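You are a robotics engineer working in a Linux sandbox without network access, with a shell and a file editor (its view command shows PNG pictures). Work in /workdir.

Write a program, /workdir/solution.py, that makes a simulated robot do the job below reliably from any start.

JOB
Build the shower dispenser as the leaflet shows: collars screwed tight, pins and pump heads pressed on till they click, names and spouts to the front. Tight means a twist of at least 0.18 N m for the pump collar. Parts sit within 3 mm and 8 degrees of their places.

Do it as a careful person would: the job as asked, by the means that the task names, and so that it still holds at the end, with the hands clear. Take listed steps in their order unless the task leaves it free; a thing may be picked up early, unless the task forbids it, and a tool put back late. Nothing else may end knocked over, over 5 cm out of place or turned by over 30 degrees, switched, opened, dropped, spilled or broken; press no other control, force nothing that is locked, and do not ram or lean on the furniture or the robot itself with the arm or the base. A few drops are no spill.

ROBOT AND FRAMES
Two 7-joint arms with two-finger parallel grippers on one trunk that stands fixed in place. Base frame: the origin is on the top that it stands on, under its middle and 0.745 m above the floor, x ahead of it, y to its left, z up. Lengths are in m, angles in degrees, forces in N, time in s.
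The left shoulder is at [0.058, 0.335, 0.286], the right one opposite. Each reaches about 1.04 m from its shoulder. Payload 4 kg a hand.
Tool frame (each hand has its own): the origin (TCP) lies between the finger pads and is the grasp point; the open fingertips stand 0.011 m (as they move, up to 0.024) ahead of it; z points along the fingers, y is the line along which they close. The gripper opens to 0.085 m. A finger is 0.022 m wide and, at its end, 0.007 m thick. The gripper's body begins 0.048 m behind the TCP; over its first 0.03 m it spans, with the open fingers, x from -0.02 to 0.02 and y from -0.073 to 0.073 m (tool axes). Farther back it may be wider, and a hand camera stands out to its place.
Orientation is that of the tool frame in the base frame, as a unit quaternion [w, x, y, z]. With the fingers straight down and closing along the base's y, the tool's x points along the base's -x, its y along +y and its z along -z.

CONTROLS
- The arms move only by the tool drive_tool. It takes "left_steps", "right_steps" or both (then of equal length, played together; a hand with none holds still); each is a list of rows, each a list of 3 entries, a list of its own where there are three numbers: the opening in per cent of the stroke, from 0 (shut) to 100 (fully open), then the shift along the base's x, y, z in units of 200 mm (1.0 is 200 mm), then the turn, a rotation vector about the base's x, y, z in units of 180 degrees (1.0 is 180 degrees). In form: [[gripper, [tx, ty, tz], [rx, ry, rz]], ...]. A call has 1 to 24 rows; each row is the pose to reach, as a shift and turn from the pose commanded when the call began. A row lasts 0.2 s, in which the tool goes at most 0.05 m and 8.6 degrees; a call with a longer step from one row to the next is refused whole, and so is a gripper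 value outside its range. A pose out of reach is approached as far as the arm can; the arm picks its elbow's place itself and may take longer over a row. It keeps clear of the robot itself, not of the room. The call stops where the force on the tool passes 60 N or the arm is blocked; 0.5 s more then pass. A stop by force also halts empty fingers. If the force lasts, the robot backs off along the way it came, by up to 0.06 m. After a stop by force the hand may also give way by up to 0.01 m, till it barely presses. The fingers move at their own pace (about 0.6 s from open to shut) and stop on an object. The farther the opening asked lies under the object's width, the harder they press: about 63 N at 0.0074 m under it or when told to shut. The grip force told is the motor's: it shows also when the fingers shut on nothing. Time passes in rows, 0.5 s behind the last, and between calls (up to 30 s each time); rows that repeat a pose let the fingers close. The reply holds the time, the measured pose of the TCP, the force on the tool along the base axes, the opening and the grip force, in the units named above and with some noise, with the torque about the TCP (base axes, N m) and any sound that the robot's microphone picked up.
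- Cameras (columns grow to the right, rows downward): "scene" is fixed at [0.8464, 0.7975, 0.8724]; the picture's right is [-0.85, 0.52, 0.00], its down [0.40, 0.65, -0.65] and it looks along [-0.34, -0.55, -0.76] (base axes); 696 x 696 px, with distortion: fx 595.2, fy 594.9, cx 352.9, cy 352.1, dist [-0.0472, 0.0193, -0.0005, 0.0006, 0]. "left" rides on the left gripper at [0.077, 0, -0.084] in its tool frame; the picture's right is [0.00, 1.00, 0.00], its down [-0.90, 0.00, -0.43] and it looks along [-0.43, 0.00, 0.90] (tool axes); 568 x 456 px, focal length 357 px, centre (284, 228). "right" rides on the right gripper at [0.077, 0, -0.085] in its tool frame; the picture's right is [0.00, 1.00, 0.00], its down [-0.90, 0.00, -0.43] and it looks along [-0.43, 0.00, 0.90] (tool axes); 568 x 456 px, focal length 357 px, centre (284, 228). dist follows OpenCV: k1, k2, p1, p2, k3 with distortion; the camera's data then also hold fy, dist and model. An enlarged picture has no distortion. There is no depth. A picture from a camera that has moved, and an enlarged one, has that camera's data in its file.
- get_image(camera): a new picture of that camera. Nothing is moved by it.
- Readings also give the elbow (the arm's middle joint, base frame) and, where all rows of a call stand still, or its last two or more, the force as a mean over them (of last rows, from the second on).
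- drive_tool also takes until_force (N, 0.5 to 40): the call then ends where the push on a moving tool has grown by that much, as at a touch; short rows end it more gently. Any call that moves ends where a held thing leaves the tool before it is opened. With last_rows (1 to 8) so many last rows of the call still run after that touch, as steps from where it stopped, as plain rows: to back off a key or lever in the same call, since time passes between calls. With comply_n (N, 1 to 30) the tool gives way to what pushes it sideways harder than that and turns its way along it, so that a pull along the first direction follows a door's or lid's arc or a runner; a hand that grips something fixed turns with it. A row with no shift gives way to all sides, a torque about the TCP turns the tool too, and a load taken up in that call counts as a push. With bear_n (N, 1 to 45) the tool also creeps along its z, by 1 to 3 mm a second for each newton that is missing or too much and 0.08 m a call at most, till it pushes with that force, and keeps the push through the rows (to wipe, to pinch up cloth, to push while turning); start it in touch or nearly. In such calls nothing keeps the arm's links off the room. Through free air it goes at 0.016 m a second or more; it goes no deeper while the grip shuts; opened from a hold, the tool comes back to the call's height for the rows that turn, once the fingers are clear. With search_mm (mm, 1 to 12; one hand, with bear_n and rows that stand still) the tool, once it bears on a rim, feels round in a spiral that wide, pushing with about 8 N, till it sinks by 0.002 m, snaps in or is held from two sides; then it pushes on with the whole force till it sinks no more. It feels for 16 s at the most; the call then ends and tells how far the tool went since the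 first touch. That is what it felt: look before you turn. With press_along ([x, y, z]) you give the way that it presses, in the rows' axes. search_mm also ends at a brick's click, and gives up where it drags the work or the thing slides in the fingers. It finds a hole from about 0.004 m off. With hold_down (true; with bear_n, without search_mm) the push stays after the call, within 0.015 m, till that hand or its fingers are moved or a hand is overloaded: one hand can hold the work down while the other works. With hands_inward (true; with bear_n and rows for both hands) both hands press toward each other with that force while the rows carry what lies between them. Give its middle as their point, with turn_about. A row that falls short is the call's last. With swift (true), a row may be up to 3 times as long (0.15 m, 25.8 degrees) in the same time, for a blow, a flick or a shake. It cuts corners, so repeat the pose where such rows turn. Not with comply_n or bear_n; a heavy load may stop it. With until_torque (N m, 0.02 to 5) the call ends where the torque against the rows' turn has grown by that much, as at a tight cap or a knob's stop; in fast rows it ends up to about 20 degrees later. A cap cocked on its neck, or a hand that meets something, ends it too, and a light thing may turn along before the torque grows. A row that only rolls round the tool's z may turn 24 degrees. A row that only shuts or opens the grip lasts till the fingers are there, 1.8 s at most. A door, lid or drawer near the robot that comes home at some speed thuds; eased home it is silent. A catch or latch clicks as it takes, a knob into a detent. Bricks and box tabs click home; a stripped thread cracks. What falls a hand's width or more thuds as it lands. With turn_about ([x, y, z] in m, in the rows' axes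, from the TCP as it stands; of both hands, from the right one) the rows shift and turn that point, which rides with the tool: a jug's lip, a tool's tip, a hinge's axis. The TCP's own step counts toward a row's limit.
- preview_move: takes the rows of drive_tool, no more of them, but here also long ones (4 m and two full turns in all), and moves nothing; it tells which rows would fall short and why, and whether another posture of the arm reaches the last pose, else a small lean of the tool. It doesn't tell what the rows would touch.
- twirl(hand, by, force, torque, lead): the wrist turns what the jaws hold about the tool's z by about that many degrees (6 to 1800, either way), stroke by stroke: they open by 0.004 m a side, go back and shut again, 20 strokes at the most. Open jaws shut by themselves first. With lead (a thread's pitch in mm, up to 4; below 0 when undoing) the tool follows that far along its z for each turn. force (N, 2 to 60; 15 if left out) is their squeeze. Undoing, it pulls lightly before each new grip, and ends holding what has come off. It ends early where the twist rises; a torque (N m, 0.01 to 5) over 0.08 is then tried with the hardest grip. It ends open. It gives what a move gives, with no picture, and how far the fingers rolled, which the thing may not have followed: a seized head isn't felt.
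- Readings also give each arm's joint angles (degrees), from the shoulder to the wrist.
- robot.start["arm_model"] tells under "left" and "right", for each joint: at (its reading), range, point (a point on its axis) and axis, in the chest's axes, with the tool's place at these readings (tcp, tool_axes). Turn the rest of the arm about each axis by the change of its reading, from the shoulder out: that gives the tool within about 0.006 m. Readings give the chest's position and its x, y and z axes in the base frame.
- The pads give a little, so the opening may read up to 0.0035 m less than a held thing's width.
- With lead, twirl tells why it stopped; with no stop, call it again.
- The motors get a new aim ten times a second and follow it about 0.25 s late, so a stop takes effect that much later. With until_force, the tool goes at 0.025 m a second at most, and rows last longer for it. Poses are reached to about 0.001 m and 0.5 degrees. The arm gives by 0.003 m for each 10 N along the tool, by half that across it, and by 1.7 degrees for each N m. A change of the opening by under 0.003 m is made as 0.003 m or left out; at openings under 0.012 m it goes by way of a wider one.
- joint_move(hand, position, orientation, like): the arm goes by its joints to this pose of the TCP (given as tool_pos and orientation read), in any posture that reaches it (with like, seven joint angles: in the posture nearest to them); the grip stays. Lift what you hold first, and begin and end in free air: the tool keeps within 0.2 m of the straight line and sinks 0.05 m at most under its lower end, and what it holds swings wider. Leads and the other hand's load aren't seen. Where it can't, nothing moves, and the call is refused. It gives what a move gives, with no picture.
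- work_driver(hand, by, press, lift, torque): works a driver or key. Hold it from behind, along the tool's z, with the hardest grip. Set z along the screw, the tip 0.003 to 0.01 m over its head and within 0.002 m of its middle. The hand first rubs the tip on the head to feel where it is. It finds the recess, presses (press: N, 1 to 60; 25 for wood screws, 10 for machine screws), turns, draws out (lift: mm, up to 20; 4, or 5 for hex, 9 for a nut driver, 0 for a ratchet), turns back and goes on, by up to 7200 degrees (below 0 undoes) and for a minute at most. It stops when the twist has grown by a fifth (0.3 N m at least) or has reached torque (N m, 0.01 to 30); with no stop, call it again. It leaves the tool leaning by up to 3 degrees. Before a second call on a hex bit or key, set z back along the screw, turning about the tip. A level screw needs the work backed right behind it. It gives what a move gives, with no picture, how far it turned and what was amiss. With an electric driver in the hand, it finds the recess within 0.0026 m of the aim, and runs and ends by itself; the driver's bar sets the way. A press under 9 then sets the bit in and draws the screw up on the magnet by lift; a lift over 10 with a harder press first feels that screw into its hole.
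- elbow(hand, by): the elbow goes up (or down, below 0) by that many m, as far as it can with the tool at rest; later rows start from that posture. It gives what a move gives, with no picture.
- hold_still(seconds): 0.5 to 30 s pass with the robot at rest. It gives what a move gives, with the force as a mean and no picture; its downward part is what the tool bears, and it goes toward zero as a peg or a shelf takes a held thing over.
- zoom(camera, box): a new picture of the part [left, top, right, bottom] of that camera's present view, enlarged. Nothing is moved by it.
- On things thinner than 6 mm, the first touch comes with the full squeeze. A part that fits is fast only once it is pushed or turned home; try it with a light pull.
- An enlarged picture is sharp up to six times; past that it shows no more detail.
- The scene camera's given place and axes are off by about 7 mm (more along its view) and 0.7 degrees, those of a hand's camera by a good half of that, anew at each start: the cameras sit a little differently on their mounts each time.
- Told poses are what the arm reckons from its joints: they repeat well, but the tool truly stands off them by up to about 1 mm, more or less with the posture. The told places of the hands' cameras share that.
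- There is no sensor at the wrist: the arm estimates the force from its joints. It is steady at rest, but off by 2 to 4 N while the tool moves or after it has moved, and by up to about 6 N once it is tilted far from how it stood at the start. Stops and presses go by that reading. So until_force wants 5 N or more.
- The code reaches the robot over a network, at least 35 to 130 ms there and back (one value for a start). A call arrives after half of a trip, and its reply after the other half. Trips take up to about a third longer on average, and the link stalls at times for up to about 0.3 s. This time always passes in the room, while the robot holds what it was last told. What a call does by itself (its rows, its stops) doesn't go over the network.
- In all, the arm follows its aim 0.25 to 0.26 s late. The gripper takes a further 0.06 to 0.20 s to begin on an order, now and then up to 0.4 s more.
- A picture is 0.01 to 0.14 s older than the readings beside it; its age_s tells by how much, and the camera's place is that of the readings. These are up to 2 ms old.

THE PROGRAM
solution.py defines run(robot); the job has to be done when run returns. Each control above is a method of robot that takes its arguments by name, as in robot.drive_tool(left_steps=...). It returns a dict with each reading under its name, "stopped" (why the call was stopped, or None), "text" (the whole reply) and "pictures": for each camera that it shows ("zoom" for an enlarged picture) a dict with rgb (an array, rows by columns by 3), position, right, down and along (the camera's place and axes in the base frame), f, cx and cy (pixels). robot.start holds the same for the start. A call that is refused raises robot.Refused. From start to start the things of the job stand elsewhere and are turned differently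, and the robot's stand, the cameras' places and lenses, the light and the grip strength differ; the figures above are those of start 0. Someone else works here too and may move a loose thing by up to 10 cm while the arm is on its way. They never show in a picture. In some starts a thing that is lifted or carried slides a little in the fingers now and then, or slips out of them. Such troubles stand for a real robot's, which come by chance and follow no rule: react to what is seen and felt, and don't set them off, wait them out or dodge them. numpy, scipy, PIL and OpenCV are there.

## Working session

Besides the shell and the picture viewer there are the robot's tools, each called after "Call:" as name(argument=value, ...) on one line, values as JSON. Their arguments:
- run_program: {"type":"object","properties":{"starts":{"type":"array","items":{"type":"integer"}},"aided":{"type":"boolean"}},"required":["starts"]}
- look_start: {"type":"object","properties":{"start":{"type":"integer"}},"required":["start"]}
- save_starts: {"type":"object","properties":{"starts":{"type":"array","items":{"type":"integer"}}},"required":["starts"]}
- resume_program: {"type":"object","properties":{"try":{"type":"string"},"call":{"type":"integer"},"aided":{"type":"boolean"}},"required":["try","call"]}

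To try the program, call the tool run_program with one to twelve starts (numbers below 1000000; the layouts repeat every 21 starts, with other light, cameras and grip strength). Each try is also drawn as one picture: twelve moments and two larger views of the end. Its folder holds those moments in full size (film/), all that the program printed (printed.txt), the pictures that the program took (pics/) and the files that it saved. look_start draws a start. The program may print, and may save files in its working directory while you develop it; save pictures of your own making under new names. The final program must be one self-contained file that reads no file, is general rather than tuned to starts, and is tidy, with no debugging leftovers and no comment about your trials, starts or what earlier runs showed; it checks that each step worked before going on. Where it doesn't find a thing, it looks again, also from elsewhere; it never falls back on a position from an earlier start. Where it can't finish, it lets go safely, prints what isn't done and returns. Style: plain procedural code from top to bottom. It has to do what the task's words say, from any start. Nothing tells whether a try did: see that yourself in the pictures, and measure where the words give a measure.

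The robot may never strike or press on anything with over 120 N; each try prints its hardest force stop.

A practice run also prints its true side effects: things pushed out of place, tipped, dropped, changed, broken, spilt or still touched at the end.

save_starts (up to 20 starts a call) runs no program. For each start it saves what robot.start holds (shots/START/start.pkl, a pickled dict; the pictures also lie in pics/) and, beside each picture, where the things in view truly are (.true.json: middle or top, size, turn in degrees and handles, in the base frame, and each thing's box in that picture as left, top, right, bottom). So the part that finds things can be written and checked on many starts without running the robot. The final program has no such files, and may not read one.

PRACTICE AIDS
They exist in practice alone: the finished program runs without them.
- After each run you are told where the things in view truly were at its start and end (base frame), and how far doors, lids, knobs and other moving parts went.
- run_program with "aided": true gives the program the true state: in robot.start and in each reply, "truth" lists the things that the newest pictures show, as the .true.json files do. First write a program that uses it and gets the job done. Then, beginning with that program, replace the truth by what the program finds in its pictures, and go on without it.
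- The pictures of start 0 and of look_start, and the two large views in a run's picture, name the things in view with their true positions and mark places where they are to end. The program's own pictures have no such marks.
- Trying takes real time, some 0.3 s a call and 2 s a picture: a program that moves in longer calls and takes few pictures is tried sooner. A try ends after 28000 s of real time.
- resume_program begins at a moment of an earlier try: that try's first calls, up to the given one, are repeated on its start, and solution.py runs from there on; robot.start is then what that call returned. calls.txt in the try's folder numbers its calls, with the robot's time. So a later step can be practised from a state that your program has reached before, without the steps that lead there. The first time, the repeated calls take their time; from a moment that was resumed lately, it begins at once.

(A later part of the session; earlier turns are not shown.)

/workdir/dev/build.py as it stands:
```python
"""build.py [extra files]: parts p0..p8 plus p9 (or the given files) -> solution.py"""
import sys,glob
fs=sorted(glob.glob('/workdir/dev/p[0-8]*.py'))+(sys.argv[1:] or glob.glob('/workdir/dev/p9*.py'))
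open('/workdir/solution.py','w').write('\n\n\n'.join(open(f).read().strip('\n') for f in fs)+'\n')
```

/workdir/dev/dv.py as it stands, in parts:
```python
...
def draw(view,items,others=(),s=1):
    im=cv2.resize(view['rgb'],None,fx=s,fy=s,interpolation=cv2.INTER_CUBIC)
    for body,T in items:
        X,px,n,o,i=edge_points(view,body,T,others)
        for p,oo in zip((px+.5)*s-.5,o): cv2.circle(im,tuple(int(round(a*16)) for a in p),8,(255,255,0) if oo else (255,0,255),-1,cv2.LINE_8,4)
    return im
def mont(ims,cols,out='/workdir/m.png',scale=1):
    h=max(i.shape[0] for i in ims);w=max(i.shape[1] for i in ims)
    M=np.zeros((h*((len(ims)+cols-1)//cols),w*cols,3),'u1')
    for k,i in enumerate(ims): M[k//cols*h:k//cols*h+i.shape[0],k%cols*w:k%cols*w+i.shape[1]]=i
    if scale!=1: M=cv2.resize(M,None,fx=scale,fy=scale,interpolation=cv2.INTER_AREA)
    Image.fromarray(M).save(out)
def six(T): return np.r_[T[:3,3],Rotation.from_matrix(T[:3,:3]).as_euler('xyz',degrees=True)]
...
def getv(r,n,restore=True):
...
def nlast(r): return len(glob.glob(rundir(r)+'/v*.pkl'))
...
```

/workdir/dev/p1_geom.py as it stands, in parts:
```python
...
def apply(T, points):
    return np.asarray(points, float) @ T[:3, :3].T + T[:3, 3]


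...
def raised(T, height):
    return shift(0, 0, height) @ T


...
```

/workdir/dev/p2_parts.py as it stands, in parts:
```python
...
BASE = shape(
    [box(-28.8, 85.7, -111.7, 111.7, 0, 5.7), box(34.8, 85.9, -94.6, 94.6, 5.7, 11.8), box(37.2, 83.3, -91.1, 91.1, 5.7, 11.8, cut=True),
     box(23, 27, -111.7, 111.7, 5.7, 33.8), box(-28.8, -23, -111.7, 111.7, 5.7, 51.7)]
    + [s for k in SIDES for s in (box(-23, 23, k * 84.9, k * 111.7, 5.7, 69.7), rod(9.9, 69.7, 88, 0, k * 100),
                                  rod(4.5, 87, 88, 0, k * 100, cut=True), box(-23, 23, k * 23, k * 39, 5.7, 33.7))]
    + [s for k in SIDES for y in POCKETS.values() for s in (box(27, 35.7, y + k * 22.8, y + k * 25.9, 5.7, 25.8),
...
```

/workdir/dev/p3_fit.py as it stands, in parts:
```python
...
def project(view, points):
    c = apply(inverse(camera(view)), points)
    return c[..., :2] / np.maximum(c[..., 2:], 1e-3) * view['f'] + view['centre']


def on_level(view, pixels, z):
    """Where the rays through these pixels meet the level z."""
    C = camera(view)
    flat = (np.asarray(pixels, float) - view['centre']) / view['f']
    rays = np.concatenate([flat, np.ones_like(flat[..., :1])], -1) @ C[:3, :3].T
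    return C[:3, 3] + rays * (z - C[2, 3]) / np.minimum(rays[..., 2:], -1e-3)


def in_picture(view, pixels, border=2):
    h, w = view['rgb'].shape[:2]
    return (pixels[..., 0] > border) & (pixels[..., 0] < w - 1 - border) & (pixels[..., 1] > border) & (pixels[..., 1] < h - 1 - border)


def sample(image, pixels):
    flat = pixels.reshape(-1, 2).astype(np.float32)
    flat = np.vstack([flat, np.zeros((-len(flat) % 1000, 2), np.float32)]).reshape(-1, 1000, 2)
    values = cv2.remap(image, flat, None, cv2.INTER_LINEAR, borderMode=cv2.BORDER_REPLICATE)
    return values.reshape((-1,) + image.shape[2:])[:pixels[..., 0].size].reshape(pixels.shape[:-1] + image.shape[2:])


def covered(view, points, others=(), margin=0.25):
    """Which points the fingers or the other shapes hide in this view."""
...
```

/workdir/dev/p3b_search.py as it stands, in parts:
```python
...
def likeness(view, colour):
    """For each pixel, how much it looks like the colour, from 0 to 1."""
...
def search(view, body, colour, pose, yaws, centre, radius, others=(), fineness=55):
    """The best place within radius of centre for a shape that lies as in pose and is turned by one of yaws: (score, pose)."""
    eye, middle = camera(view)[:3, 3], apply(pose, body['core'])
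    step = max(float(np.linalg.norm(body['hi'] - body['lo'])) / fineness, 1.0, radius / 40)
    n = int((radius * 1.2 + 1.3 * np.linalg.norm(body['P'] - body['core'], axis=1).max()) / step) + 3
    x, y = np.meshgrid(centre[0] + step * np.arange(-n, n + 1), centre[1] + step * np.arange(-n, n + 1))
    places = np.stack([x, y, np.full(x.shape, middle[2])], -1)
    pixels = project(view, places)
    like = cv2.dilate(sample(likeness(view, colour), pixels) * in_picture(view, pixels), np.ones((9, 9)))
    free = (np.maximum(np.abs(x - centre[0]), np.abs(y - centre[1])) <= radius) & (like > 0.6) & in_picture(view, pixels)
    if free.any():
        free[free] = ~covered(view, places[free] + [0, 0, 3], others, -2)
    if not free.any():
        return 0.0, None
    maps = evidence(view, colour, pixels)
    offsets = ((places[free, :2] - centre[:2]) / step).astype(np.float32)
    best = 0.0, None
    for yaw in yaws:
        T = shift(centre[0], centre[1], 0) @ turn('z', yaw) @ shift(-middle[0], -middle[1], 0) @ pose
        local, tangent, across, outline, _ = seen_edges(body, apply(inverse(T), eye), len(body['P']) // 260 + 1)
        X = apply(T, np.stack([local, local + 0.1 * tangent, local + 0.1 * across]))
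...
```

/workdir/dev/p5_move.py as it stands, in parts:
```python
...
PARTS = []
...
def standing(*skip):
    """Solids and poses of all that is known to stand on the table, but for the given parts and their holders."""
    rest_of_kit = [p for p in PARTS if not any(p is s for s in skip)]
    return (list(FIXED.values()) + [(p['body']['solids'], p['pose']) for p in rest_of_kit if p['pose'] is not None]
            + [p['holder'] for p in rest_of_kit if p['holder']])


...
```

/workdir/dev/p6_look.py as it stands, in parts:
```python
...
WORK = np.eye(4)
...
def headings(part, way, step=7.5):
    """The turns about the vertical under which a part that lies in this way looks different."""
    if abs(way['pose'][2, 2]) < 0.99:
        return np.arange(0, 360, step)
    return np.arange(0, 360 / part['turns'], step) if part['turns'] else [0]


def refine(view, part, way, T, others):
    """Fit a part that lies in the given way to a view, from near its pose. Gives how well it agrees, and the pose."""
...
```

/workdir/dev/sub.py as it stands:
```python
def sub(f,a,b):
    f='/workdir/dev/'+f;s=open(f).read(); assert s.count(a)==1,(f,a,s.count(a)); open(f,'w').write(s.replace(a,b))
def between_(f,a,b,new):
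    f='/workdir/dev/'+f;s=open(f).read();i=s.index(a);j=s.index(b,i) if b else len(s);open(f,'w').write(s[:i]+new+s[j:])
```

```bash
cd /workdir; cat > dev/a.py <<'E'
exec(open('/workdir/dev/dv.py').read())
r='013_start0'
v=getv(r,nlast(r));p=PARTS[0];others=standing(p)
ims=[]
for w in p['rests']:
    pose=raised(w['pose'],12);c=on_level(v,project(v,apply(p['pose'],p['core'])),apply(pose,p['core'])[2])
    s,T=search(v,w['body'],'white',pose,headings(p,w,2.5),c,12,others,120);print(s,six(T));s2,T2=refine(v,p,w,T,others);print('  ',s2,six(T2))
    ims.append(draw(v,[(w['body'],T)]))
ims.append(np.dstack([likeness(v,'white')*255]*3).astype('u1'))
mont(ims,2)
E
python dev/a.py
```

```text
0.8177061080932617 [480.84  -0.27  12.     0.     0.   172.5 ]
   0.5237921546487248 [476.74  -0.27  12.     0.     0.   173.51]
0.8380353450775146 [479.29  -0.27  28.   180.     0.    -7.5 ]
   0.5894993802563089 [ 474.07   -0.34   28.   -180.      0.     -4.21]
0.8483245372772217 [474.41  -1.67  34.    -2.5   90.     0.  ]
   0.784500189733096 [ 474.18    2.36   34.   -153.73   89.98 -153.76]
```

View /workdir/m.png

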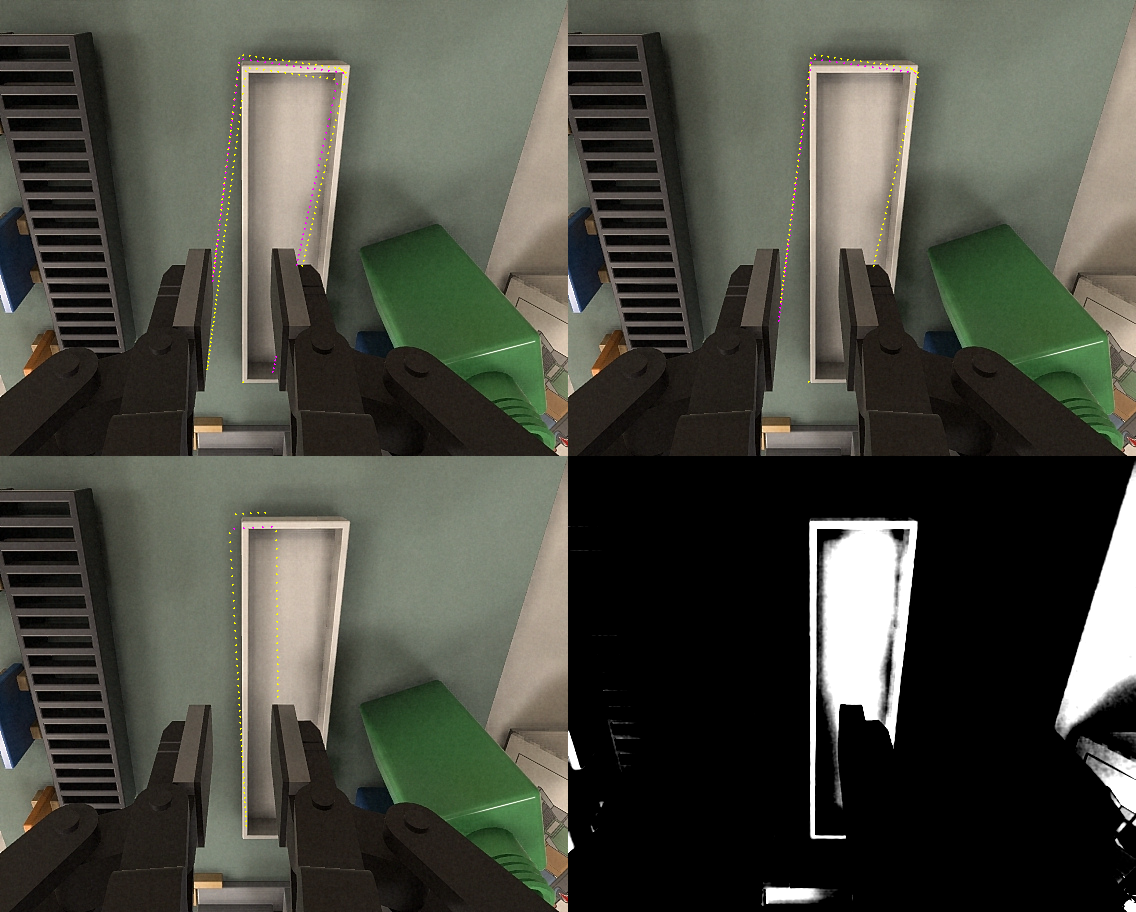

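```bash
cd /workdir; cat > dev/b.py <<'E'
exec(open('/workdir/dev/sub.py').read())
between_('p3b_search.py',"    like = cv2.dilate(sample(likeness","    if not free.any():","""    aside, spread = np.maximum(np.abs(x - centre[0]), np.abs(y - centre[1])), max(int(0.08 * size / step), 4)
    like = (sample(likeness(view, colour), pixels) > 0.6) & in_picture(view, pixels) & (aside <= radius + spread * step)
    if like.any():
        like[like] = ~covered(view, places[like] + [0, 0, 3], others, -2)
    free = (cv2.dilate(like.astype(np.uint8), np.ones((2 * spread + 1,) * 2)) > 0) & (aside <= radius)
""")
sub('p3b_search.py',"""    step = max(float(np.linalg.norm(body['hi'] - body['lo'])) / fineness, 1.0, radius / 40)
""","""    size = float(np.linalg.norm(body['hi'] - body['lo']))
    step = max(size / fineness, 1.0, radius / 40)
""")
E
python dev/b.py; python dev/a.py; sed -n 30,60p dev/p3b_search.py >/dev/null; python dev/build.py dev/x0.py dev/x1.py
```

```text
0.8390111327171326 [468.45  -0.27  12.     0.     0.     0.  ]
   0.9915174740455646 [468.22   0.24  12.08   0.01   0.01  -0.  ]
0.8380353450775146 [479.29  -0.27  28.   180.     0.    -7.5 ]
   0.5894993802563089 [ 474.07   -0.34   28.   -180.      0.     -4.21]
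0.8483245372772217 [474.41  -1.67  34.    -2.5   90.     0.  ]
   0.784500189733096 [ 474.18    2.36   34.   -153.73   89.98 -153.76]
```

Call:
run_program(starts=[0,6], aided=true)

```text
start 0: the program ran to its end; ended at 221 s after 156 calls; force stops 0; side effects: pumps green plate is still touched; picture: runs/014_start0/film.png
truly, at the start (base frame, m): refill bottle middle [0.4, 0.018, 0.064], turned 21.0 degrees; name plate middle [0.605, -0.079, 0.027], turned 90.0 degrees; dosing pump middle [0.4, 0.435, 0.078], turned 90.0 degrees; refill bottle middle [0.427, -0.202, 0.022], turned -21.0 degrees; name plate middle [0.605, 0.085, 0.027], turned 90.0 degrees; dosing pump middle [0.4, 0.517, 0.078], turned 90.0 degrees; refill bottle middle [0.4, 0.085, 0.064], turned 90.0 degrees; name plate middle [0.605, 0.003, 0.027], turned 90.0 degrees; dosing pump middle [0.4, 0.599, 0.078], turned 90.0 degrees; locking bar middle [0.59, 0.26, 0.025], turned 90.0 degrees; drip trough middle [0.468, 0.0, 0.02], turned 90.0 degrees; drip grid middle [0.572, -0.016, 0.023], turned -90.0 degrees; pump collar middle [0.482, 0.44, 0.022], turned -175.0 degrees; pump head middle [0.544, 0.435, 0.021], turned 90.0 degrees; pump collar middle [0.465, 0.517, 0.022], turned 90.0 degrees; pump head middle [0.544, 0.517, 0.021], turned 90.0 degrees
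truly, at the end (base frame, m): refill bottle middle [0.4, 0.018, 0.064], turned 21.0 degrees; name plate middle [0.467, 0.198, 0.083], turned 89.0 degrees; dosing pump middle [0.4, 0.435, 0.078], turned 90.0 degrees; refill bottle middle [0.427, -0.202, 0.022], turned -21.0 degrees; name plate middle [0.605, 0.085, 0.027], turned 90.0 degrees; dosing pump middle [0.4, 0.517, 0.078], turned 90.0 degrees; name plate middle [0.605, 0.003, 0.027], turned 90.0 degrees; dosing pump middle [0.4, 0.599, 0.078], turned 90.0 degrees; locking bar middle [0.59, 0.26, 0.025], turned 90.0 degrees; drip trough middle [0.495, 0.259, 0.026], turned 90.0 degrees; drip grid middle [0.495, 0.259, 0.032], turned -91.0 degrees; pump collar middle [0.482, 0.44, 0.022], turned -175.0 degrees; pump head middle [0.544, 0.435, 0.021], turned 90.0 degrees; pump collar middle [0.465, 0.517, 0.022], turned 90.0 degrees; pump head middle [0.544, 0.517, 0.021], turned 90.0 degrees; pump collar middle [0.465, 0.599, 0.022], turned 90.0 degrees

start 6: the program ran to its end; ended at 483 s after 345 calls; force stops 0; side effects: pumps pin is still touched; picture: runs/014_start6/film.png
truly, at the start (base frame, m): refill bottle middle [0.208, -0.047, 0.064], turned 17.0 degrees; name plate middle [0.301, -0.272, 0.027], turned 45.0 degrees; dosing pump middle [0.52, 0.237, 0.078], turned 45.0 degrees; refill bottle middle [0.075, -0.214, 0.022], turned 66.0 degrees; name plate middle [0.417, -0.156, 0.027], turned 45.0 degrees; dosing pump middle [0.578, 0.295, 0.078], turned 45.0 degrees; refill bottle middle [0.26, 0.018, 0.064], turned 88.0 degrees; name plate middle [0.359, -0.214, 0.027], turned 45.0 degrees; dosing pump middle [0.636, 0.353, 0.078], turned 45.0 degrees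; locking bar middle [0.53, -0.021, 0.025], turned 45.0 degrees; drip trough middle [0.26, -0.119, 0.02], turned 45.0 degrees; drip grid middle [0.313, -0.171, 0.023], turned 45.0 degrees; pump collar middle [0.566, 0.191, 0.022], turned 45.0 degrees; pump head middle [0.623, 0.154, 0.021], turned -170.0 degrees; pump collar middle [0.624, 0.249, 0.022], turned 45.0 degrees; pump head middle [0.679, 0.193, 0.021], turned 45.0 degrees
truly, at the end (base frame, m): refill bottle middle [0.376, 0.045, 0.07], turned 45.0 degrees; name plate middle [0.398, 0.024, 0.039], turned 45.0 degrees; dosing pump middle [0.52, 0.237, 0.078], turned 45.0 degrees; refill bottle middle [0.42, 0.089, 0.07], turned 45.0 degrees; name plate middle [0.442, 0.067, 0.039], turned 45.0 degrees; dosing pump middle [0.578, 0.295, 0.078], turned 45.0 degrees; refill bottle middle [0.464, 0.132, 0.07], turned 135.0 degrees; name plate middle [0.486, 0.111, 0.039], turned 44.0 degrees; dosing pump middle [0.636, 0.353, 0.078], turned 45.0 degrees; locking bar middle [0.42, 0.089, 0.104], turned 45.0 degrees; drip trough middle [0.462, 0.046, 0.026], turned 45.0 degrees; drip grid middle [0.463, 0.046, 0.032], turned 45.0 degrees; pump collar middle [0.566, 0.191, 0.022], turned 45.0 degrees; pump head middle [0.623, 0.154, 0.021], turned -170.0 degrees; pump collar middle [0.624, 0.249, 0.022], turned 45.0 degrees; pump head middle [0.679, 0.193, 0.021], turned 45.0 degrees
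```

```bash
cd /workdir; sed -n '/=====/,$p' runs/014_start0/log.txt | grep -v snap | cut -c1-200
```

```text
  59   48.1  ===== drip trough
  59   48.1  plan drip trough ('left', '3.9', 19.0, 'W[  53.6 -295.    31.8 -180.     0.   -90. ]', 'W[  80.7  -35.    37.9 -180.     0.   -90. ]', '0.0', False) cpu0.6
  60  107.5  set_opening left 19.00 -> None cpu0.0
  62  114.2  travel left W[  53.6 -295.   101.8 -180.     0.   -90. ] -> True cpu0.1
  64  115.3  inspect drip trough left -> True cpu0.2
  64  115.3  plan drip trough ('left', '3.4', 19.0, 'W[  51.7 -294.3   31.7  179.9    0.   -90. ]', 'W[  80.7  -35.    37.9 -180.     0.   -90. ]', '0.0', False) cpu0.3
  67  120.4   set_opening left -5 -> None cpu0.0
  69  122.5  take drip trough {cost:3.36,hand:left,index:2088,G:W[-416.4 -294.2   19.9  180.     0.   -90. ],across:3,opening:19.00,goal:{entry:6,drop:3,lean:16,pose:W[60.2  0.   6.   0.   0.   0. ],w
  72  127.5   travel left W[  80.7  -35.1   74.  -180.     0.   -90. ] drip trough -> True cpu0.4
  75  128.7    look_in_hand drip trough left -> True cpu0.0
  75  128.7   sight_place drip trough left -> W[-436.6 -260.7  -11.1   -0.     0.     0.2] cpu0.2
  75  128.7   choose_goal drip trough {cost:3.36,hand:left,index:2088,G:W[-416.4 -294.2   19.9  180.     0.   -90. ],across:3,opening:19.00,goal:{entry:6,drop:3,lean:16,pose:W[60.2  0.   6.   0.   0. 
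  77  131.8   short 2.3241975660635674
  78  133.1   set_opening left 7.50 -> None cpu0.0
  80  135.6  put drip trough {cost:3.36,hand:left,index:2088,G:W[-416.4 -294.2   19.9  180.     0.   -90. ],across:3,opening:19.00,goal:{entry:6,drop:3,lean:16,pose:W[60.2  0.   6.   0.   0.   0. ],wa
  83  136.7  measure W[59.5 -0.1  5.7  0.5 -0.9 -0.1] W[-0.3  0.1  0.8 -0.1  0.   0.1] (1.0, 0.7957559681697612)
  83  136.7  (0.7452205125211139, 0.9949991341774777)
  83  136.7  ===== drip grid
  83  136.7  plan drip grid ('left', '4.4', 52.0, 'W[ 136.9 -296.2   34.8 -179.9    0.1  -90.2]', 'W[  60.2  -20.    43.8 -180.     0.   -90. ]', '5.8', False) cpu0.5
  84  139.5  set_opening left 52.00 -> None cpu0.0
  87  144.3  travel left W[ 136.8 -296.3  104.8 -179.9    0.1  -90.2] -> True cpu0.1
  89  145.4   recognise drip grid left [573.87 -16.69  27.01] 12 -> (0.70,way0,W[ 134.8 -275.5   -0.    -0.     0.    -0.1]) cpu0.8
  89  145.4  inspect drip grid left -> True cpu1.0
  89  145.4  plan drip grid ('left', '4.4', 52.0, 'W[ 134.8 -295.5   34.8  180.    -0.   -90.1]', 'W[  60.2  -20.    43.8 -180.     0.   -90. ]', '5.8', False) cpu0.5
  92  152.2   set_opening left 28 -> None cpu0.0
  94  154.2  take drip grid {cost:4.41,hand:left,index:648,G:W[-436.9 -279.2   22.8  180.     0.   -90. ],across:36,opening:52.00,goal:{entry:13,drop:9,lean:16,pose:W[60.2  0.   9.   0.   0.   0. ],wa
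  97  159.2   travel left W[  60.2  -19.4   86.5 -180.     0.   -90. ] drip grid -> True cpu0.3
 100  160.4    look_in_hand drip grid left -> True cpu0.0
 100  160.4   sight_place drip grid left -> W[-438.8 -260.2  -10.8   -0.1   -0.     0.1] cpu0.3
 100  160.4   choose_goal drip grid {cost:4.41,hand:left,index:648,G:W[-436.9 -279.2   22.8  180.     0.   -90. ],across:36,opening:52.00,goal:{entry:13,drop:9,lean:16,pose:W[60.2  0.   9.   0.   0.  
 102  163.6   short 5.3497105624971155
 103  164.6   set_opening left 40.50 -> None cpu0.0
 105  166.8  put drip grid {cost:4.41,hand:left,index:648,G:W[-436.9 -279.2   22.8  180.     0.   -90. ],across:36,opening:52.00,goal:{entry:13,drop:9,lean:16,pose:W[60.2  0.   9.   0.   0.   0. ],way
 108  167.9  measure W[60.3 -0.3  9.3  0.4  2.1  0.1] W[ 0.6  0.6  0.2 -0.1 -0.1 -0.2] (0.45726805155213074, 1.0)
 108  167.9  (0.45238408468364105, 2.1127755591733566)
 108  167.9  ===== green name plate
 108  167.9  plan green name plate ('left', '3.2', 21.0, 'W[ 170.1 -339.3   44.9  179.9   -0.   -90.1]', 'W[  30.1  -62.    50.9 -180.     0.   -90. ]', '7.5', False) cpu0.3
 109  170.0  set_opening left 21.00 -> None cpu0.0
 112  176.2  travel left W[ 170.2 -339.3  114.9  179.9   -0.   -90.1] -> True cpu0.1
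 114  177.3  inspect green name plate left -> True cpu0.1
 114  177.3  plan green name plate ('left', '3.2', 21.0, 'W[ 167.8 -338.2   45.   179.9   -0.   -89.9]', 'W[  30.1  -62.    50.9 -180.     0.   -90. ]', '7.5', False) cpu0.2
 117  182.2   set_opening left -3 -> None cpu0.0
 119  184.4  take green name plate {cost:3.16,hand:left,index:72,G:W[-436.9 -259.2   32.9  180.     0.   -90. ],across:5,opening:21.00,goal:{entry:20,drop:14,lean:76,pose:W[ 30.1 -62.    6.    0.    0
 122  190.4   travel left W[  30.1  -61.9  100.3 -180.     0.   -90. ] green name plate -> True cpu0.3
 125  191.5    look_in_hand green name plate left -> True cpu0.0
 125  191.5   sight_place green name plate left -> W[-437.7 -258.7  -11.1   -0.1    0.    -0. ] cpu0.3
 125  191.5   choose_goal green name plate {cost:3.16,hand:left,index:72,G:W[-436.9 -259.2   32.9  180.     0.   -90. ],across:5,opening:21.00,goal:{entry:20,drop:14,lean:76,pose:W[ 30.1 -62.    6.   
 127  194.8   ## drive_tool {'stopped': "stopped in row 5 (left hand): the force on the tool changed by as much as was asked; the commanded pose now lies on the row's line, as far along as the tool go
 127  194.8   short 18.07668629825379
 129  196.8   travel left W[ 30.1 -61.9 100.3 179.9   0.2 -90.3] green name plate -> True cpu0.0
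 132  198.0    look_in_hand green name plate left -> True cpu0.0
 132  198.0   sight_place green name plate left -> W[-438.  -257.8  -11.8   -0.1   -0.    -0.1] cpu0.2
 132  198.0   choose_goal green name plate {cost:3.16,hand:left,index:72,G:W[-436.9 -259.2   32.9  180.     0.   -90. ],across:5,opening:21.00,goal:{entry:20,drop:14,lean:76,pose:W[ 30.1 -62.    6.   
 134  201.0   ## drive_tool {'stopped': "stopped in row 5 (left hand): the force on the tool changed by as much as was asked; the commanded pose now lies on the row's line, as far along as the tool go
 134  201.0   short 18.554090792585782
 136  203.3   travel left W[ 30.2 -61.9 100.3 179.8   0.3 -90.5] green name plate -> True cpu0.0
 139  204.4    look_in_hand green name plate left -> True cpu0.0
 139  204.4   sight_place green name plate left -> W[-437.9 -258.1  -11.8   -0.1   -0.    -0.1] cpu0.3
 139  204.4   choose_goal green name plate {cost:3.16,hand:left,index:72,G:W[-436.9 -259.2   32.9  180.     0.   -90. ],across:5,opening:21.00,goal:{entry:20,drop:14,lean:76,pose:W[ 30.1 -62.    6.   
 141  207.5   ## drive_tool {'stopped': "stopped in row 5 (left hand): the force on the tool changed by as much as was asked; the commanded pose now lies on the row's line, as far along as the tool go
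 141  207.5   short 19.415973124938184
 143  209.6   travel left W[ 30.3 -61.9 100.3 179.6   0.4 -90.7] green name plate -> True cpu0.0
 146  210.8    look_in_hand green name plate left -> True cpu0.0
 146  210.8   sight_place green name plate left -> W[-438.2 -257.2  -11.3   -0.1   -0.    -0.2] cpu0.2
 146  210.8   choose_goal green name plate {cost:3.16,hand:left,index:72,G:W[-436.9 -259.2   32.9  180.     0.   -90. ],across:5,opening:21.00,goal:{entry:20,drop:14,lean:76,pose:W[ 30.1 -62.    6.   
 148  213.9   ## drive_tool {'stopped': "stopped in row 5 (left hand): the force on the tool changed by as much as was asked; the commanded pose now lies on the row's line, as far along as the tool go
 148  213.9   short 17.678201427970023
 150  215.9   travel left W[ 30.4 -61.9 100.3 179.6   0.3 -90.7] green name plate -> True cpu0.0
 153  217.0    look_in_hand green name plate left -> True cpu0.0
 153  217.0   sight_place green name plate left -> W[-438.1 -257.   -11.7   -0.1   -0.    -0.2] cpu0.2
 153  217.0   choose_goal green name plate {cost:3.16,hand:left,index:72,G:W[-436.9 -259.2   32.9  180.     0.   -90. ],across:5,opening:21.00,goal:{entry:20,drop:14,lean:76,pose:W[ 30.1 -62.    6.   
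 155  220.2   ## drive_tool {'stopped': "stopped in row 5 (left hand): the force on the tool changed by as much as was asked; the commanded pose now lies on the row's line, as far along as the tool go
 155  220.2   short 19.17059018803058
 156  221.4  put green name plate {cost:3.16,hand:left,index:72,G:W[-436.9 -259.2   32.9  180.     0.   -90. ],across:5,opening:21.00,goal:{entry:20,drop:14,lean:76,pose:W[ 30.1 -62.    6.    0.    0.
```

```bash
cd /workdir; sed -n '/=====/,$p' runs/014_start6/log.txt | grep -v -E 'snap|set_opening|travel.*True|choose_goal.*True' | cut -c1-190
```

```text
  55   46.8  ===== drip trough
  55   46.8  plan drip trough ('left', '3.3', 19.0, 'W[  53.7 -248.2   31.8  180.     0.   -90. ]', 'W[ 80.7  12.   37.9 180.    0.  -90. ]', '0.0', False) cpu0.5
  60  104.3  inspect drip trough left -> True cpu0.2
  60  104.3  plan drip trough ('left', '2.7', 19.0, 'W[  53.6 -271.9   31.8  180.     0.   -90. ]', 'W[ 80.7 -12.   37.9 180.    0.  -90. ]', '0.0', False) cpu0.2
  63  106.8  inspect drip trough left -> True cpu0.1
  63  106.8  plan drip trough ('left', '2.7', 19.0, 'W[  53.7 -272.    31.7  180.    -0.   -90. ]', 'W[ 80.7 -12.   37.9 180.    0.  -90. ]', '0.0', False) cpu0.2
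  68  113.9  take drip trough {cost:2.70,hand:left,index:216,G:W[-257.8 -366.1   19.9  180.     0.   135. ],across:3,opening:19.00,goal:{entry:6,drop:3,lean:16,pose:W[ 60.2   0.    6.    0. 
  74  120.1    look_in_hand drip trough left -> True cpu0.0
  74  120.1   sight_place drip trough left -> W[-235.1 -359.9  -12.5   -0.1   -0.    45. ] cpu0.3
  76  123.3   short 0.4817710957349135
  79  126.9  put drip trough {cost:2.70,hand:left,index:216,G:W[-257.8 -366.1   19.9  180.     0.   135. ],across:3,opening:19.00,goal:{entry:6,drop:3,lean:16,pose:W[ 60.2   0.    6.    0.  
  82  128.1  measure W[  59.9   -0.2    5.8   -0.1   -0.1 -179.8] W[ 0.2 -0.2 -0.1 -0.  -0.1 -0. ] (0.9953161592505855, 0.8356164383561644)
  82  128.1  (0.358960995849836, 0.2369312195545638)
  82  128.1  ===== drip grid
  82  128.1  plan drip grid ('left', '3.6', 52.0, 'W[ 107.1 -260.2   34.9 -179.9   -0.   -89.9]', 'W[ 60.2   0.   43.8 180.    0.  -90. ]', '6.0', False) cpu0.7
  88  136.2   recognise drip grid left [ 312.3  -171.27   27.07] 12 -> (0.80,way1,W[ 107.  -259.5   21.4 -179.9   -0.    -0. ]) cpu0.7
  88  136.2  inspect drip grid left -> True cpu0.9
  88  136.2  plan drip grid ('left', '3.6', 52.0, 'W[ 106.8 -259.8   34.7 -179.9   -0.1  -90. ]', 'W[ 60.2   0.   43.8 180.    0.  -90. ]', '6.0', False) cpu0.5
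  93  144.7  take drip grid {cost:3.63,hand:left,index:216,G:W[-234.8 -360.    22.8  180.     0.   135. ],across:36,opening:52.00,goal:{entry:13,drop:9,lean:16,pose:W[ 60.2   0.    9.    0. 
  99  150.2    look_in_hand drip grid left -> True cpu0.0
  99  150.2   sight_place drip grid left -> W[-235.7 -359.4  -13.     0.    -0.1   44.9] cpu0.4
 101  153.3   short 5.304579984509566
 104  156.6  put drip grid {cost:3.63,hand:left,index:216,G:W[-234.8 -360.    22.8  180.     0.   135. ],across:36,opening:52.00,goal:{entry:13,drop:9,lean:16,pose:W[ 60.2   0.    9.    0.  
 107  157.8  measure W[ 60.1  -0.3  10.3   0.8  -0.1 179.8] W[ 0.1 -0.1 -0.4  0.  -0.  -0. ] (0.6633033794270573, 1.0)
 107  157.8  (1.2856485242532336, 0.8339505189705898)
 107  157.8  ===== green name plate
 107  157.8  plan green name plate ('left', '3.1', 21.0, 'W[ 170.4 -339.2   44.9  179.9    0.   -90. ]', 'W[ 30.1 -62.   50.9 180.    0.  -90. ]', '7.5', False) cpu0.2
 113  165.7  inspect green name plate left -> True cpu0.1
 113  165.7  plan green name plate ('left', '3.1', 21.0, 'W[ 170.1 -339.1   45.   179.9   -0.   -90. ]', 'W[ 30.1 -62.   50.9 180.    0.  -90. ]', '7.5', False) cpu0.2
 118  172.5  take green name plate {cost:3.09,hand:left,index:72,G:W[-234.8 -360.    32.9  180.     0.   -45. ],across:5,opening:21.00,goal:{entry:20,drop:14,lean:76,pose:W[ 30.1 -62.    6. 
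 124  178.6    look_in_hand green name plate left -> True cpu0.0
 124  178.6   sight_place green name plate left -> W[-234.5 -360.5  -11.5    0.1    0.1   45.1] cpu0.3
 126  182.1   short 8.160122050705546
 129  185.7  put green name plate {cost:3.09,hand:left,index:72,G:W[-234.8 -360.    32.9  180.     0.   -45. ],across:5,opening:21.00,goal:{entry:20,drop:14,lean:76,pose:W[ 30.1 -62.    6.  
 132  186.8  measure W[ 30.  -62.    7.5  -0.1  -0.6   0.1] W[ 0.2 -0.1 -0.2  0.   0.  -0.1] (0.9625468164794008, 0.8548387096774194)
 132  186.8  (1.5478703731032721, 0.6405925794766226)
 132  186.8  ===== orange name plate
 132  186.8  plan orange name plate ('left', '3.0', 21.0, 'W[ 170.2 -175.4   44.9  179.9    0.   -90. ]', 'W[ 30.1   0.   50.9 180.    0.  -90. ]', '7.5', False) cpu0.2
 138  194.4  inspect orange name plate left -> True cpu0.1
 138  194.4  plan orange name plate ('left', '3.0', 21.0, 'W[ 170.2 -174.8   44.9  179.9    0.   -89.9]', 'W[ 30.1   0.   50.9 180.    0.  -90. ]', '7.5', False) cpu0.2
 143  201.3  take orange name plate {cost:3.04,hand:left,index:72,G:W[-234.8 -360.    32.9  180.     0.   -45. ],across:5,opening:21.00,goal:{entry:20,drop:14,lean:76,pose:W[30.1  0.   6.   
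 147  204.7    look_in_hand orange name plate left -> True cpu0.0
 147  204.7   sight_place orange name plate left -> W[-234.3 -360.4  -11.8    0.1    0.    45.1] cpu0.3
 149  208.2   short 8.057963695262963
 152  211.8  put orange name plate {cost:3.04,hand:left,index:72,G:W[-234.8 -360.    32.9  180.     0.   -45. ],across:5,opening:21.00,goal:{entry:20,drop:14,lean:76,pose:W[30.1  0.   6.   0
 155  212.9  measure W[30.2  0.1  9.6 -0.7  0.3 -0.1] W[-0.1 -0.2 -0.2  0.   0.   0.1] (0.966875828905589, 0.8661417322834646)
 155  212.9  (3.624102329582331, 0.7478076732066598)
 155  212.9  ===== blue name plate
 155  212.9  plan blue name plate ('left', '3.0', 21.0, 'W[ 170.4 -257.3   44.9  179.9    0.   -90. ]', 'W[ 30.1  62.   50.9 180.    0.  -90. ]', '7.5', False) cpu0.2
 161  220.3  inspect blue name plate left -> True cpu0.1
 161  220.3  plan blue name plate ('left', '3.0', 21.0, 'W[ 170.  -256.8   45.   179.9    0.   -90. ]', 'W[ 30.1  62.   50.9 180.    0.  -90. ]', '7.5', False) cpu0.1
 166  227.2  take blue name plate {cost:3.05,hand:left,index:72,G:W[-234.8 -360.    32.9  180.     0.   -45. ],across:5,opening:21.00,goal:{entry:20,drop:14,lean:76,pose:W[30.1 62.   6.   0.
 172  233.0    look_in_hand blue name plate left -> True cpu0.0
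 172  233.0   sight_place blue name plate left -> W[-235.1 -360.1  -11.9    0.     0.    45. ] cpu0.2
 174  236.3   short 7.794715665051214
 177  239.7  put blue name plate {cost:3.05,hand:left,index:72,G:W[-234.8 -360.    32.9  180.     0.   -45. ],across:5,opening:21.00,goal:{entry:20,drop:14,lean:76,pose:W[30.1 62.   6.   0. 
 180  240.8  measure W[30.1 61.9  7.8  0.4  0.1 -0.5] W[ 0.1 -0.2 -0.2 -0.   0.   0. ] (0.9502453088760376, 0.8188976377952756)
 180  240.8  (1.8413436495679614, 0.682336191459543)
 180  240.8  ===== green bottle
 180  240.8  plan green bottle ('left', '4.1', 60.0, 'W[ -54.7 -246.4   77.7  179.9    0.  -117.7]', 'W[  0.  -62.   83.8 180.    0.  -90. ]', '0.0', False) cpu0.2
 186  248.7  inspect green bottle left -> True cpu0.1
 186  248.7  plan green bottle ('left', '4.0', 60.0, 'W[ -54.6 -245.9   77.5  180.     0.1 -118. ]', 'W[  0.  -62.   83.8 180.    0.  -90. ]', '0.0', False) cpu0.2
 191  255.9  take green bottle {cost:4.03,hand:left,index:72,G:W[-234.8 -360.    65.8 -180.     0.  -135. ],across:44,opening:60.00,goal:{entry:64,drop:3,lean:46,pose:W[  0. -62.   6.   0.  
 197  261.4    look_in_hand green bottle left -> True cpu0.0
 197  261.4   sight_place green bottle left -> W[-235.1 -360.2  -12.     0.     0.1   45. ] cpu0.3
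 199  267.4   short 0.3761249683559811
 202  270.5  put green bottle {cost:4.03,hand:left,index:72,G:W[-234.8 -360.    65.8 -180.     0.  -135. ],across:44,opening:60.00,goal:{entry:64,drop:3,lean:46,pose:W[  0. -62.   6.   0.   
 205  271.6  measure W[  0.1 -61.9   5.6  -0.2  -0.2  89.9] W[ 0.1 -0.3 -0.1 -0.   0.  -0. ] (0.9385015732072955, 0.6728971962616822)
 205  271.6  (0.4343516791157231, 0.2955326548552147)
 205  271.6  ===== orange bottle
 205  271.6  plan orange bottle ('left', '5.1', 60.0, 'W[ -31.  -458.4   19.7 -180.    -0.   108.5]', 'W[  46.2 -240.3   31.8  180.     0.    60. ]', '0.0', True) cpu6.6
 211  297.7  inspect orange bottle left -> True cpu0.1
 211  297.7  plan orange bottle ('left', '3.9', 60.0, 'W[ -30.9 -458.1   19.6 -180.    -0.1  108.4]', 'W[  46.2 -240.3   31.8  180.     0.    60. ]', '0.0', True) cpu9.2
 216  313.8  take orange bottle {cost:3.95,hand:left,index:612,G:W[-241.7 -366.9   40.   -45.    90.     0. ],across:44,opening:60.00,goal:{entry:10,drop:2.00,lean:77,pose:W[  72.2 -195.3   
 221  324.1   look_in_hand orange bottle left -> True cpu0.0
 223  326.9   short -0.16272809565865742
 226  330.4  put orange bottle {cost:3.95,hand:left,index:612,G:W[-241.7 -366.9   40.   -45.    90.     0. ],across:44,opening:60.00,goal:{entry:10,drop:2.00,lean:77,pose:W[  72.2 -195.3   2
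 226  330.4  plan orange bottle ('left', '11.8', 60.0, 'W[  34.8 -260.1   28.9  180.    45.  -120. ]', 'W[   0.     6.9   80.9 -180.   -45.   -90. ]', '0.0', False) cpu0.8
 232  342.4  inspect orange bottle left -> True cpu0.1
 232  342.4  plan orange bottle ('left', '11.2', 60.0, 'W[  35.2 -259.3   28.5  180.    45.  -119.9]', 'W[   0.     6.9   80.9 -180.   -45.   -90. ]', '0.0', False) cpu0.3
 237  349.4  take orange bottle {cost:11.18,hand:left,index:234,G:W[-239.7 -364.9   62.9  180.   -45.    45. ],across:44,opening:60.00,goal:{entry:64,drop:3,lean:46,pose:W[  0.   0.   6.   0
 243  361.3    look_in_hand orange bottle left -> True cpu0.0
 243  361.3   sight_place orange bottle left -> W[-233.9 -361.   -12.8    0.1   -0.    45.2] cpu0.3
 245  367.3   short 0.05246987820559923
 248  370.6  put orange bottle {cost:11.18,hand:left,index:234,G:W[-239.7 -364.9   62.9  180.   -45.    45. ],across:44,opening:60.00,goal:{entry:64,drop:3,lean:46,pose:W[  0.   0.   6.   0.
 251  371.7  measure W[ -0.2  -0.5   5.3   0.1  -0.1 -89.7] W[-0.2  0.2  0.   0.2  0.1 -0. ] (0.9854505042737142, 0.8895348837209303)
 251  371.7  (0.889132811486646, 0.30693831238766767)
 251  371.7  ===== blue bottle
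 251  371.7  plan blue bottle ('left', '4.4', 60.0, 'W[ -63.8 -164.4   77.7  179.9   -0.  -136.2]', 'W[ -0.   62.   83.8 180.    0.  -90. ]', '0.0', False) cpu0.2
 257  379.5  inspect blue bottle left -> True cpu0.1
 257  379.5  plan blue bottle ('left', '4.2', 60.0, 'W[ -63.7 -164.    77.5  180.     0.  -136.4]', 'W[ -0.   62.   83.8 180.    0.  -90. ]', '0.0', False) cpu0.2
 262  386.4  take blue bottle {cost:4.24,hand:left,index:72,G:W[-234.8 -360.    65.8 -180.     0.  -135. ],across:44,opening:60.00,goal:{entry:64,drop:3,lean:46,pose:W[-0. 62.  6.  0.  0. 90
 268  392.4    look_in_hand blue bottle left -> True cpu0.0
 268  392.4   sight_place blue bottle left -> W[-234.9 -360.   -12.8    0.    -0.    45. ] cpu0.2
 270  398.4   short 0.04506793871377113
 273  401.9  put blue bottle {cost:4.24,hand:left,index:72,G:W[-234.8 -360.    65.8 -180.     0.  -135. ],across:44,opening:60.00,goal:{entry:64,drop:3,lean:46,pose:W[-0. 62.  6.  0.  0. 90.
 276  403.0  measure W[-0.2 61.8  5.6  0.  -0.1 90.4] W[-0.1 -0.  -0.1 -0.1  0.1 -0.1] (0.9723294879402127, 0.8418604651162791)
 276  403.0  (0.5089860395080404, 0.36021320053708283)
 276  403.0  ===== locking bar
 276  403.0  plan locking bar ('left', '2.8', 52.0, 'W[ 154.8   -0.1   32.3 -179.9    0.1  -90. ]', 'W[  0.    0.  110.3 180.    0.  -90. ]', '0.0', False) cpu0.1
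 282  410.3  inspect locking bar left -> True cpu0.2
 282  410.3  plan locking bar ('left', '2.8', 52.0, 'W[ 155.    -0.1   32.3 -179.9   -0.   -90. ]', 'W[  0.    0.  110.3 180.    0.  -90. ]', '0.0', False) cpu0.1
 287  417.6  take locking bar {cost:2.78,hand:left,index:216,G:W[-234.8 -360.    10.3  180.     0.   135. ],across:36,opening:52.00,goal:{entry:22,drop:4,lean:16,pose:W[  0.   0.  88.   0.  
 292  422.0    look_in_hand locking bar left -> True cpu0.0
 292  422.0   sight_place locking bar left -> W[-234.3 -360.5  -12.5    0.     0.    45.1] cpu0.3
 294  425.9   short 1.4991148197920694
 297  429.2  put locking bar {cost:2.78,hand:left,index:216,G:W[-234.8 -360.    10.3  180.     0.   135. ],across:36,opening:52.00,goal:{entry:22,drop:4,lean:16,pose:W[  0.   0.  88.   0.   
 300  430.4  measure W[  -0.1   -0.3   90.     0.7    0.2 -179.9] W[ 0.1  0.  -0.7  0.1  0.  -0.1] (0.9954570702144078, 0.8058823529411765)
 300  430.4  (2.000952091901668, 0.7373146466388132)
 300  430.4  ===== first pin
 300  430.4  plan first pin ('left', '2.9', 31.0, 'W[ 180.2  265.2   48.5 -180.     0.   -15. ]', 'W[   0.  -100.   119.5 -180.     0.   -90. ]', '2.4', False) cpu0.6
 305  439.2  inspect first pin left -> True cpu0.1
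 305  439.2  plan first pin ('left', '2.8', 31.0, 'W[180.2 264.9  48.5 180.    0.1 -15.4]', 'W[   0.  -100.   119.5  180.     0.   -30. ]', '2.4', False) cpu0.4
 310  446.5  take first pin {cost:2.84,hand:left,index:1224,G:W[-234.8 -360.    13.5  180.     0.   -15. ],across:15,opening:31.00,goal:{entry:21,drop:8,lean:61,pose:W[   0. -100.   94.    0
 314  451.6    look_in_hand first pin left -> True cpu0.0
 314  451.6   sight_place first pin left -> W[-235.3 -360.   -11.7    0.    -0.    45. ] cpu0.2
 316  455.1   ## drive_tool {'stopped': "stopped in row 6 (left hand): the force on the tool changed by as much as was asked; the commanded pose now lies on the row's line, as far along as t
 316  455.1   short 12.292129310197168
 321  458.3    look_in_hand first pin left -> True cpu0.0
 321  458.3   sight_place first pin left -> W[-235.6 -360.   -11.7   -0.    -0.    44.9] cpu0.3
 323  461.9   ## drive_tool {'stopped': "stopped in row 7 (left hand): the force on the tool changed by as much as was asked; the commanded pose now lies on the row's line, as far along as t
 323  461.9   short 11.919730910447072
 328  465.1    look_in_hand first pin left -> True cpu0.0
 328  465.1   sight_place first pin left -> W[-235.7 -360.   -12.    -0.    -0.1   44.9] cpu0.3
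 330  468.6   ## drive_tool {'stopped': "stopped in row 7 (left hand): the force on the tool changed by as much as was asked; the commanded pose now lies on the row's line, as far along as t
 330  468.6   short 14.041003160465124
 335  471.8    look_in_hand first pin left -> True cpu0.0
 335  471.8   sight_place first pin left -> W[-235.6 -360.1  -11.7   -0.    -0.    44.9] cpu0.3
 337  475.3   ## drive_tool {'stopped': "stopped in row 6 (left hand): the force on the tool changed by as much as was asked; the commanded pose now lies on the row's line, as far along as t
 337  475.3   short 13.39064951568497
 342  478.5    look_in_hand first pin left -> True cpu0.0
 342  478.5   sight_place first pin left -> W[-235.7 -359.8  -12.4   -0.1   -0.1   44.9] cpu0.3
 344  482.1   ## drive_tool {'stopped': "stopped in row 7 (left hand): the force on the tool changed by as much as was asked; the commanded pose now lies on the row's line, as far along as t
 344  482.1   short 11.380876010281668
 345  483.3  put first pin {cost:2.84,hand:left,index:1224,G:W[-234.8 -360.    13.5  180.     0.   -15. ],across:15,opening:31.00,goal:{entry:21,drop:8,lean:61,pose:W[   0. -100.   94.    0.
```

View /workdir/runs/014_start6/film.png

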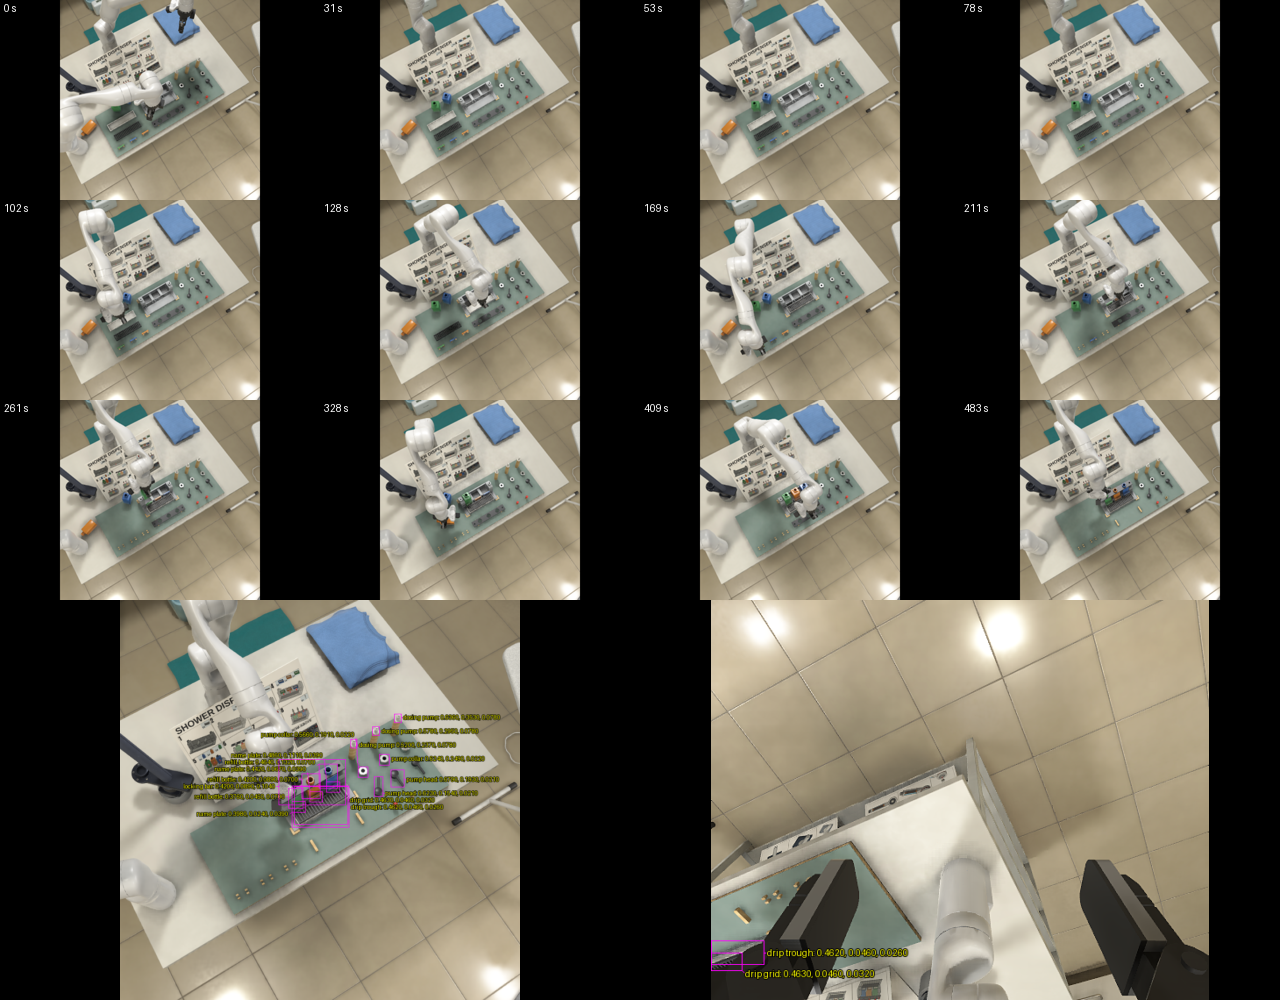

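```bash
cd /workdir; grep -E 'snap' runs/014_start0/log.txt | tail -22 | cut -c1-60 | tr '\n' ';'; echo; grep -E 'snap' runs/014_start6/log.txt | tail -32 | cut -c1-60| tr '\n' ';'; grep -A12 '^316 ' runs/014_start6/texts.txt | cut -c1-400
```

```text
  59   48.1    snap scene #39 f3550;  64  115.3   snap left #40 f412;  74  128.7    snap left #41 f369;  75  128.7    snap left #42 f441;  82  136.7  snap left #43 f378;  83  136.7  snap left #44 f466;  89  145.4   snap left #45 f398;  99  160.4    snap left #46 f357; 100  160.4    snap left #47 f407; 107  167.9  snap left #48 f357; 108  167.9  snap left #49 f466; 114  177.3   snap left #50 f768; 124  191.5    snap left #51 f410; 125  191.5    snap left #52 f735; 131  198.0    snap left #53 f408; 132  198.0    snap left #54 f737; 138  204.4    snap left #55 f408; 139  204.4    snap left #56 f737; 145  210.8    snap left #57 f407; 146  210.8    snap left #58 f737; 152  217.0    snap left #59 f409; 153  217.0    snap left #60 f732;
 196  261.4    snap left #63 f439; 197  261.4    snap left #64 f483; 204  271.6  snap left #65 f422; 205  271.6  snap left #66 f702; 211  297.7   snap left #67 f460; 221  324.1   snap left #68 f411; 232  342.4   snap left #69 f594; 242  361.3    snap left #70 f477; 243  361.3    snap left #71 f598; 250  371.7  snap left #72 f357; 251  371.7  snap left #73 f733; 257  379.5   snap left #74 f573; 267  392.4    snap left #75 f477; 268  392.4    snap left #76 f483; 275  403.0  snap left #77 f442; 276  403.0  snap left #78 f699; 282  410.3   snap left #79 f371; 291  422.0    snap left #80 f389; 292  422.0    snap left #81 f357; 299  430.4  snap left #82 f413; 300  430.4  snap left #83 f392; 305  439.2   snap left #84 f786; 313  451.6    snap left #85 f398; 314  451.6    snap left #86 f856; 320  458.3    snap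 left #87 f401; 321  458.3    snap left #88 f848; 327  465.1    snap left #89 f398; 328  465.1    snap left #90 f834; 334  471.8    snap left #91 f399; 335  471.8    snap left #92 f848; 341  478.5    snap left #93 f395; 342  478.5    snap left #94 f835;316 drive_tool {'until_force': 7} time_s: 455.1
left_tool_pos: [0.3491, 0.019, 0.1439]
left_orientation: [0.0, 0.793, -0.609, -0.001]
left_ft_force: [-1.0, 0.4, -5.6]
left_moment: [-0.21, -0.23, 0.07]
left_gripper_width: 0.0148
left_gripper_force: 36.7
left_joint angles: [45.1, 26.9, -2.6, 104.5, 1.6, 48.8, 26.7]
left_elbow: [0.1981, 0.199, 0.661]
right_tool_pos: [0.1768, -0.6497, 0.4296]
right_orientation: [0.0, 0.82, -0.572, -0.001]
right_ft_force: [-0.8, 0.4, 1.1]
right_moment: [0.31, -0.13, 0.09]
```

```bash
cd /workdir; cat > dev/ov.py <<'E'
# ov.py run:view,view ... [cN] [raw] [sX] -> montage with the known parts drawn (state as of the NEXT view if there is one)
exec(open('/workdir/dev/dv.py').read())
ims=[];raw='raw' in sys.argv;cols=int(([a[1:] for a in sys.argv if a[0]=='c' and a[1:].isdigit()]+[3])[0]);sc=float(([a[1:] for a in sys.argv if a[0]=='s' and a[1].isdigit()]+[1])[0])
for a in sys.argv[1:]:
    if ':' not in a: continue
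    r,ks=a.split(':')
    for k in ks.split(','):
        k=int(k);k=k if k>0 else nlast(r)+k+1
        v=getv(r,k)
        if k<nlast(r): getv(r,k+1)
        items=[(p['body'],p['pose']) for p in PARTS if p['pose'] is not None]+[(BASE,WORK)]+[(p['body'],v['tool']@p['grip']) for p in PARTS if p['grip'] is not None and 'tool' in v]
        im=v['rgb'].copy() if raw else draw(v,items,[x for x in standing()])
        cv2.putText(im,'%s #%d'%(r[-7:],k),(4,14),0,.45,(255,0,0),1);ims.append(im)
mont(ims,min(cols,len(ims)),scale=sc)
E
python dev/ov.py 014_start0:51,52,54 014_start6:48,84,86 c3 raw; cp m.png m1.png;  python dev/ov.py 014_start0:51,52,54 014_start6:48,84,86 c3
```

```text
(no output)
```

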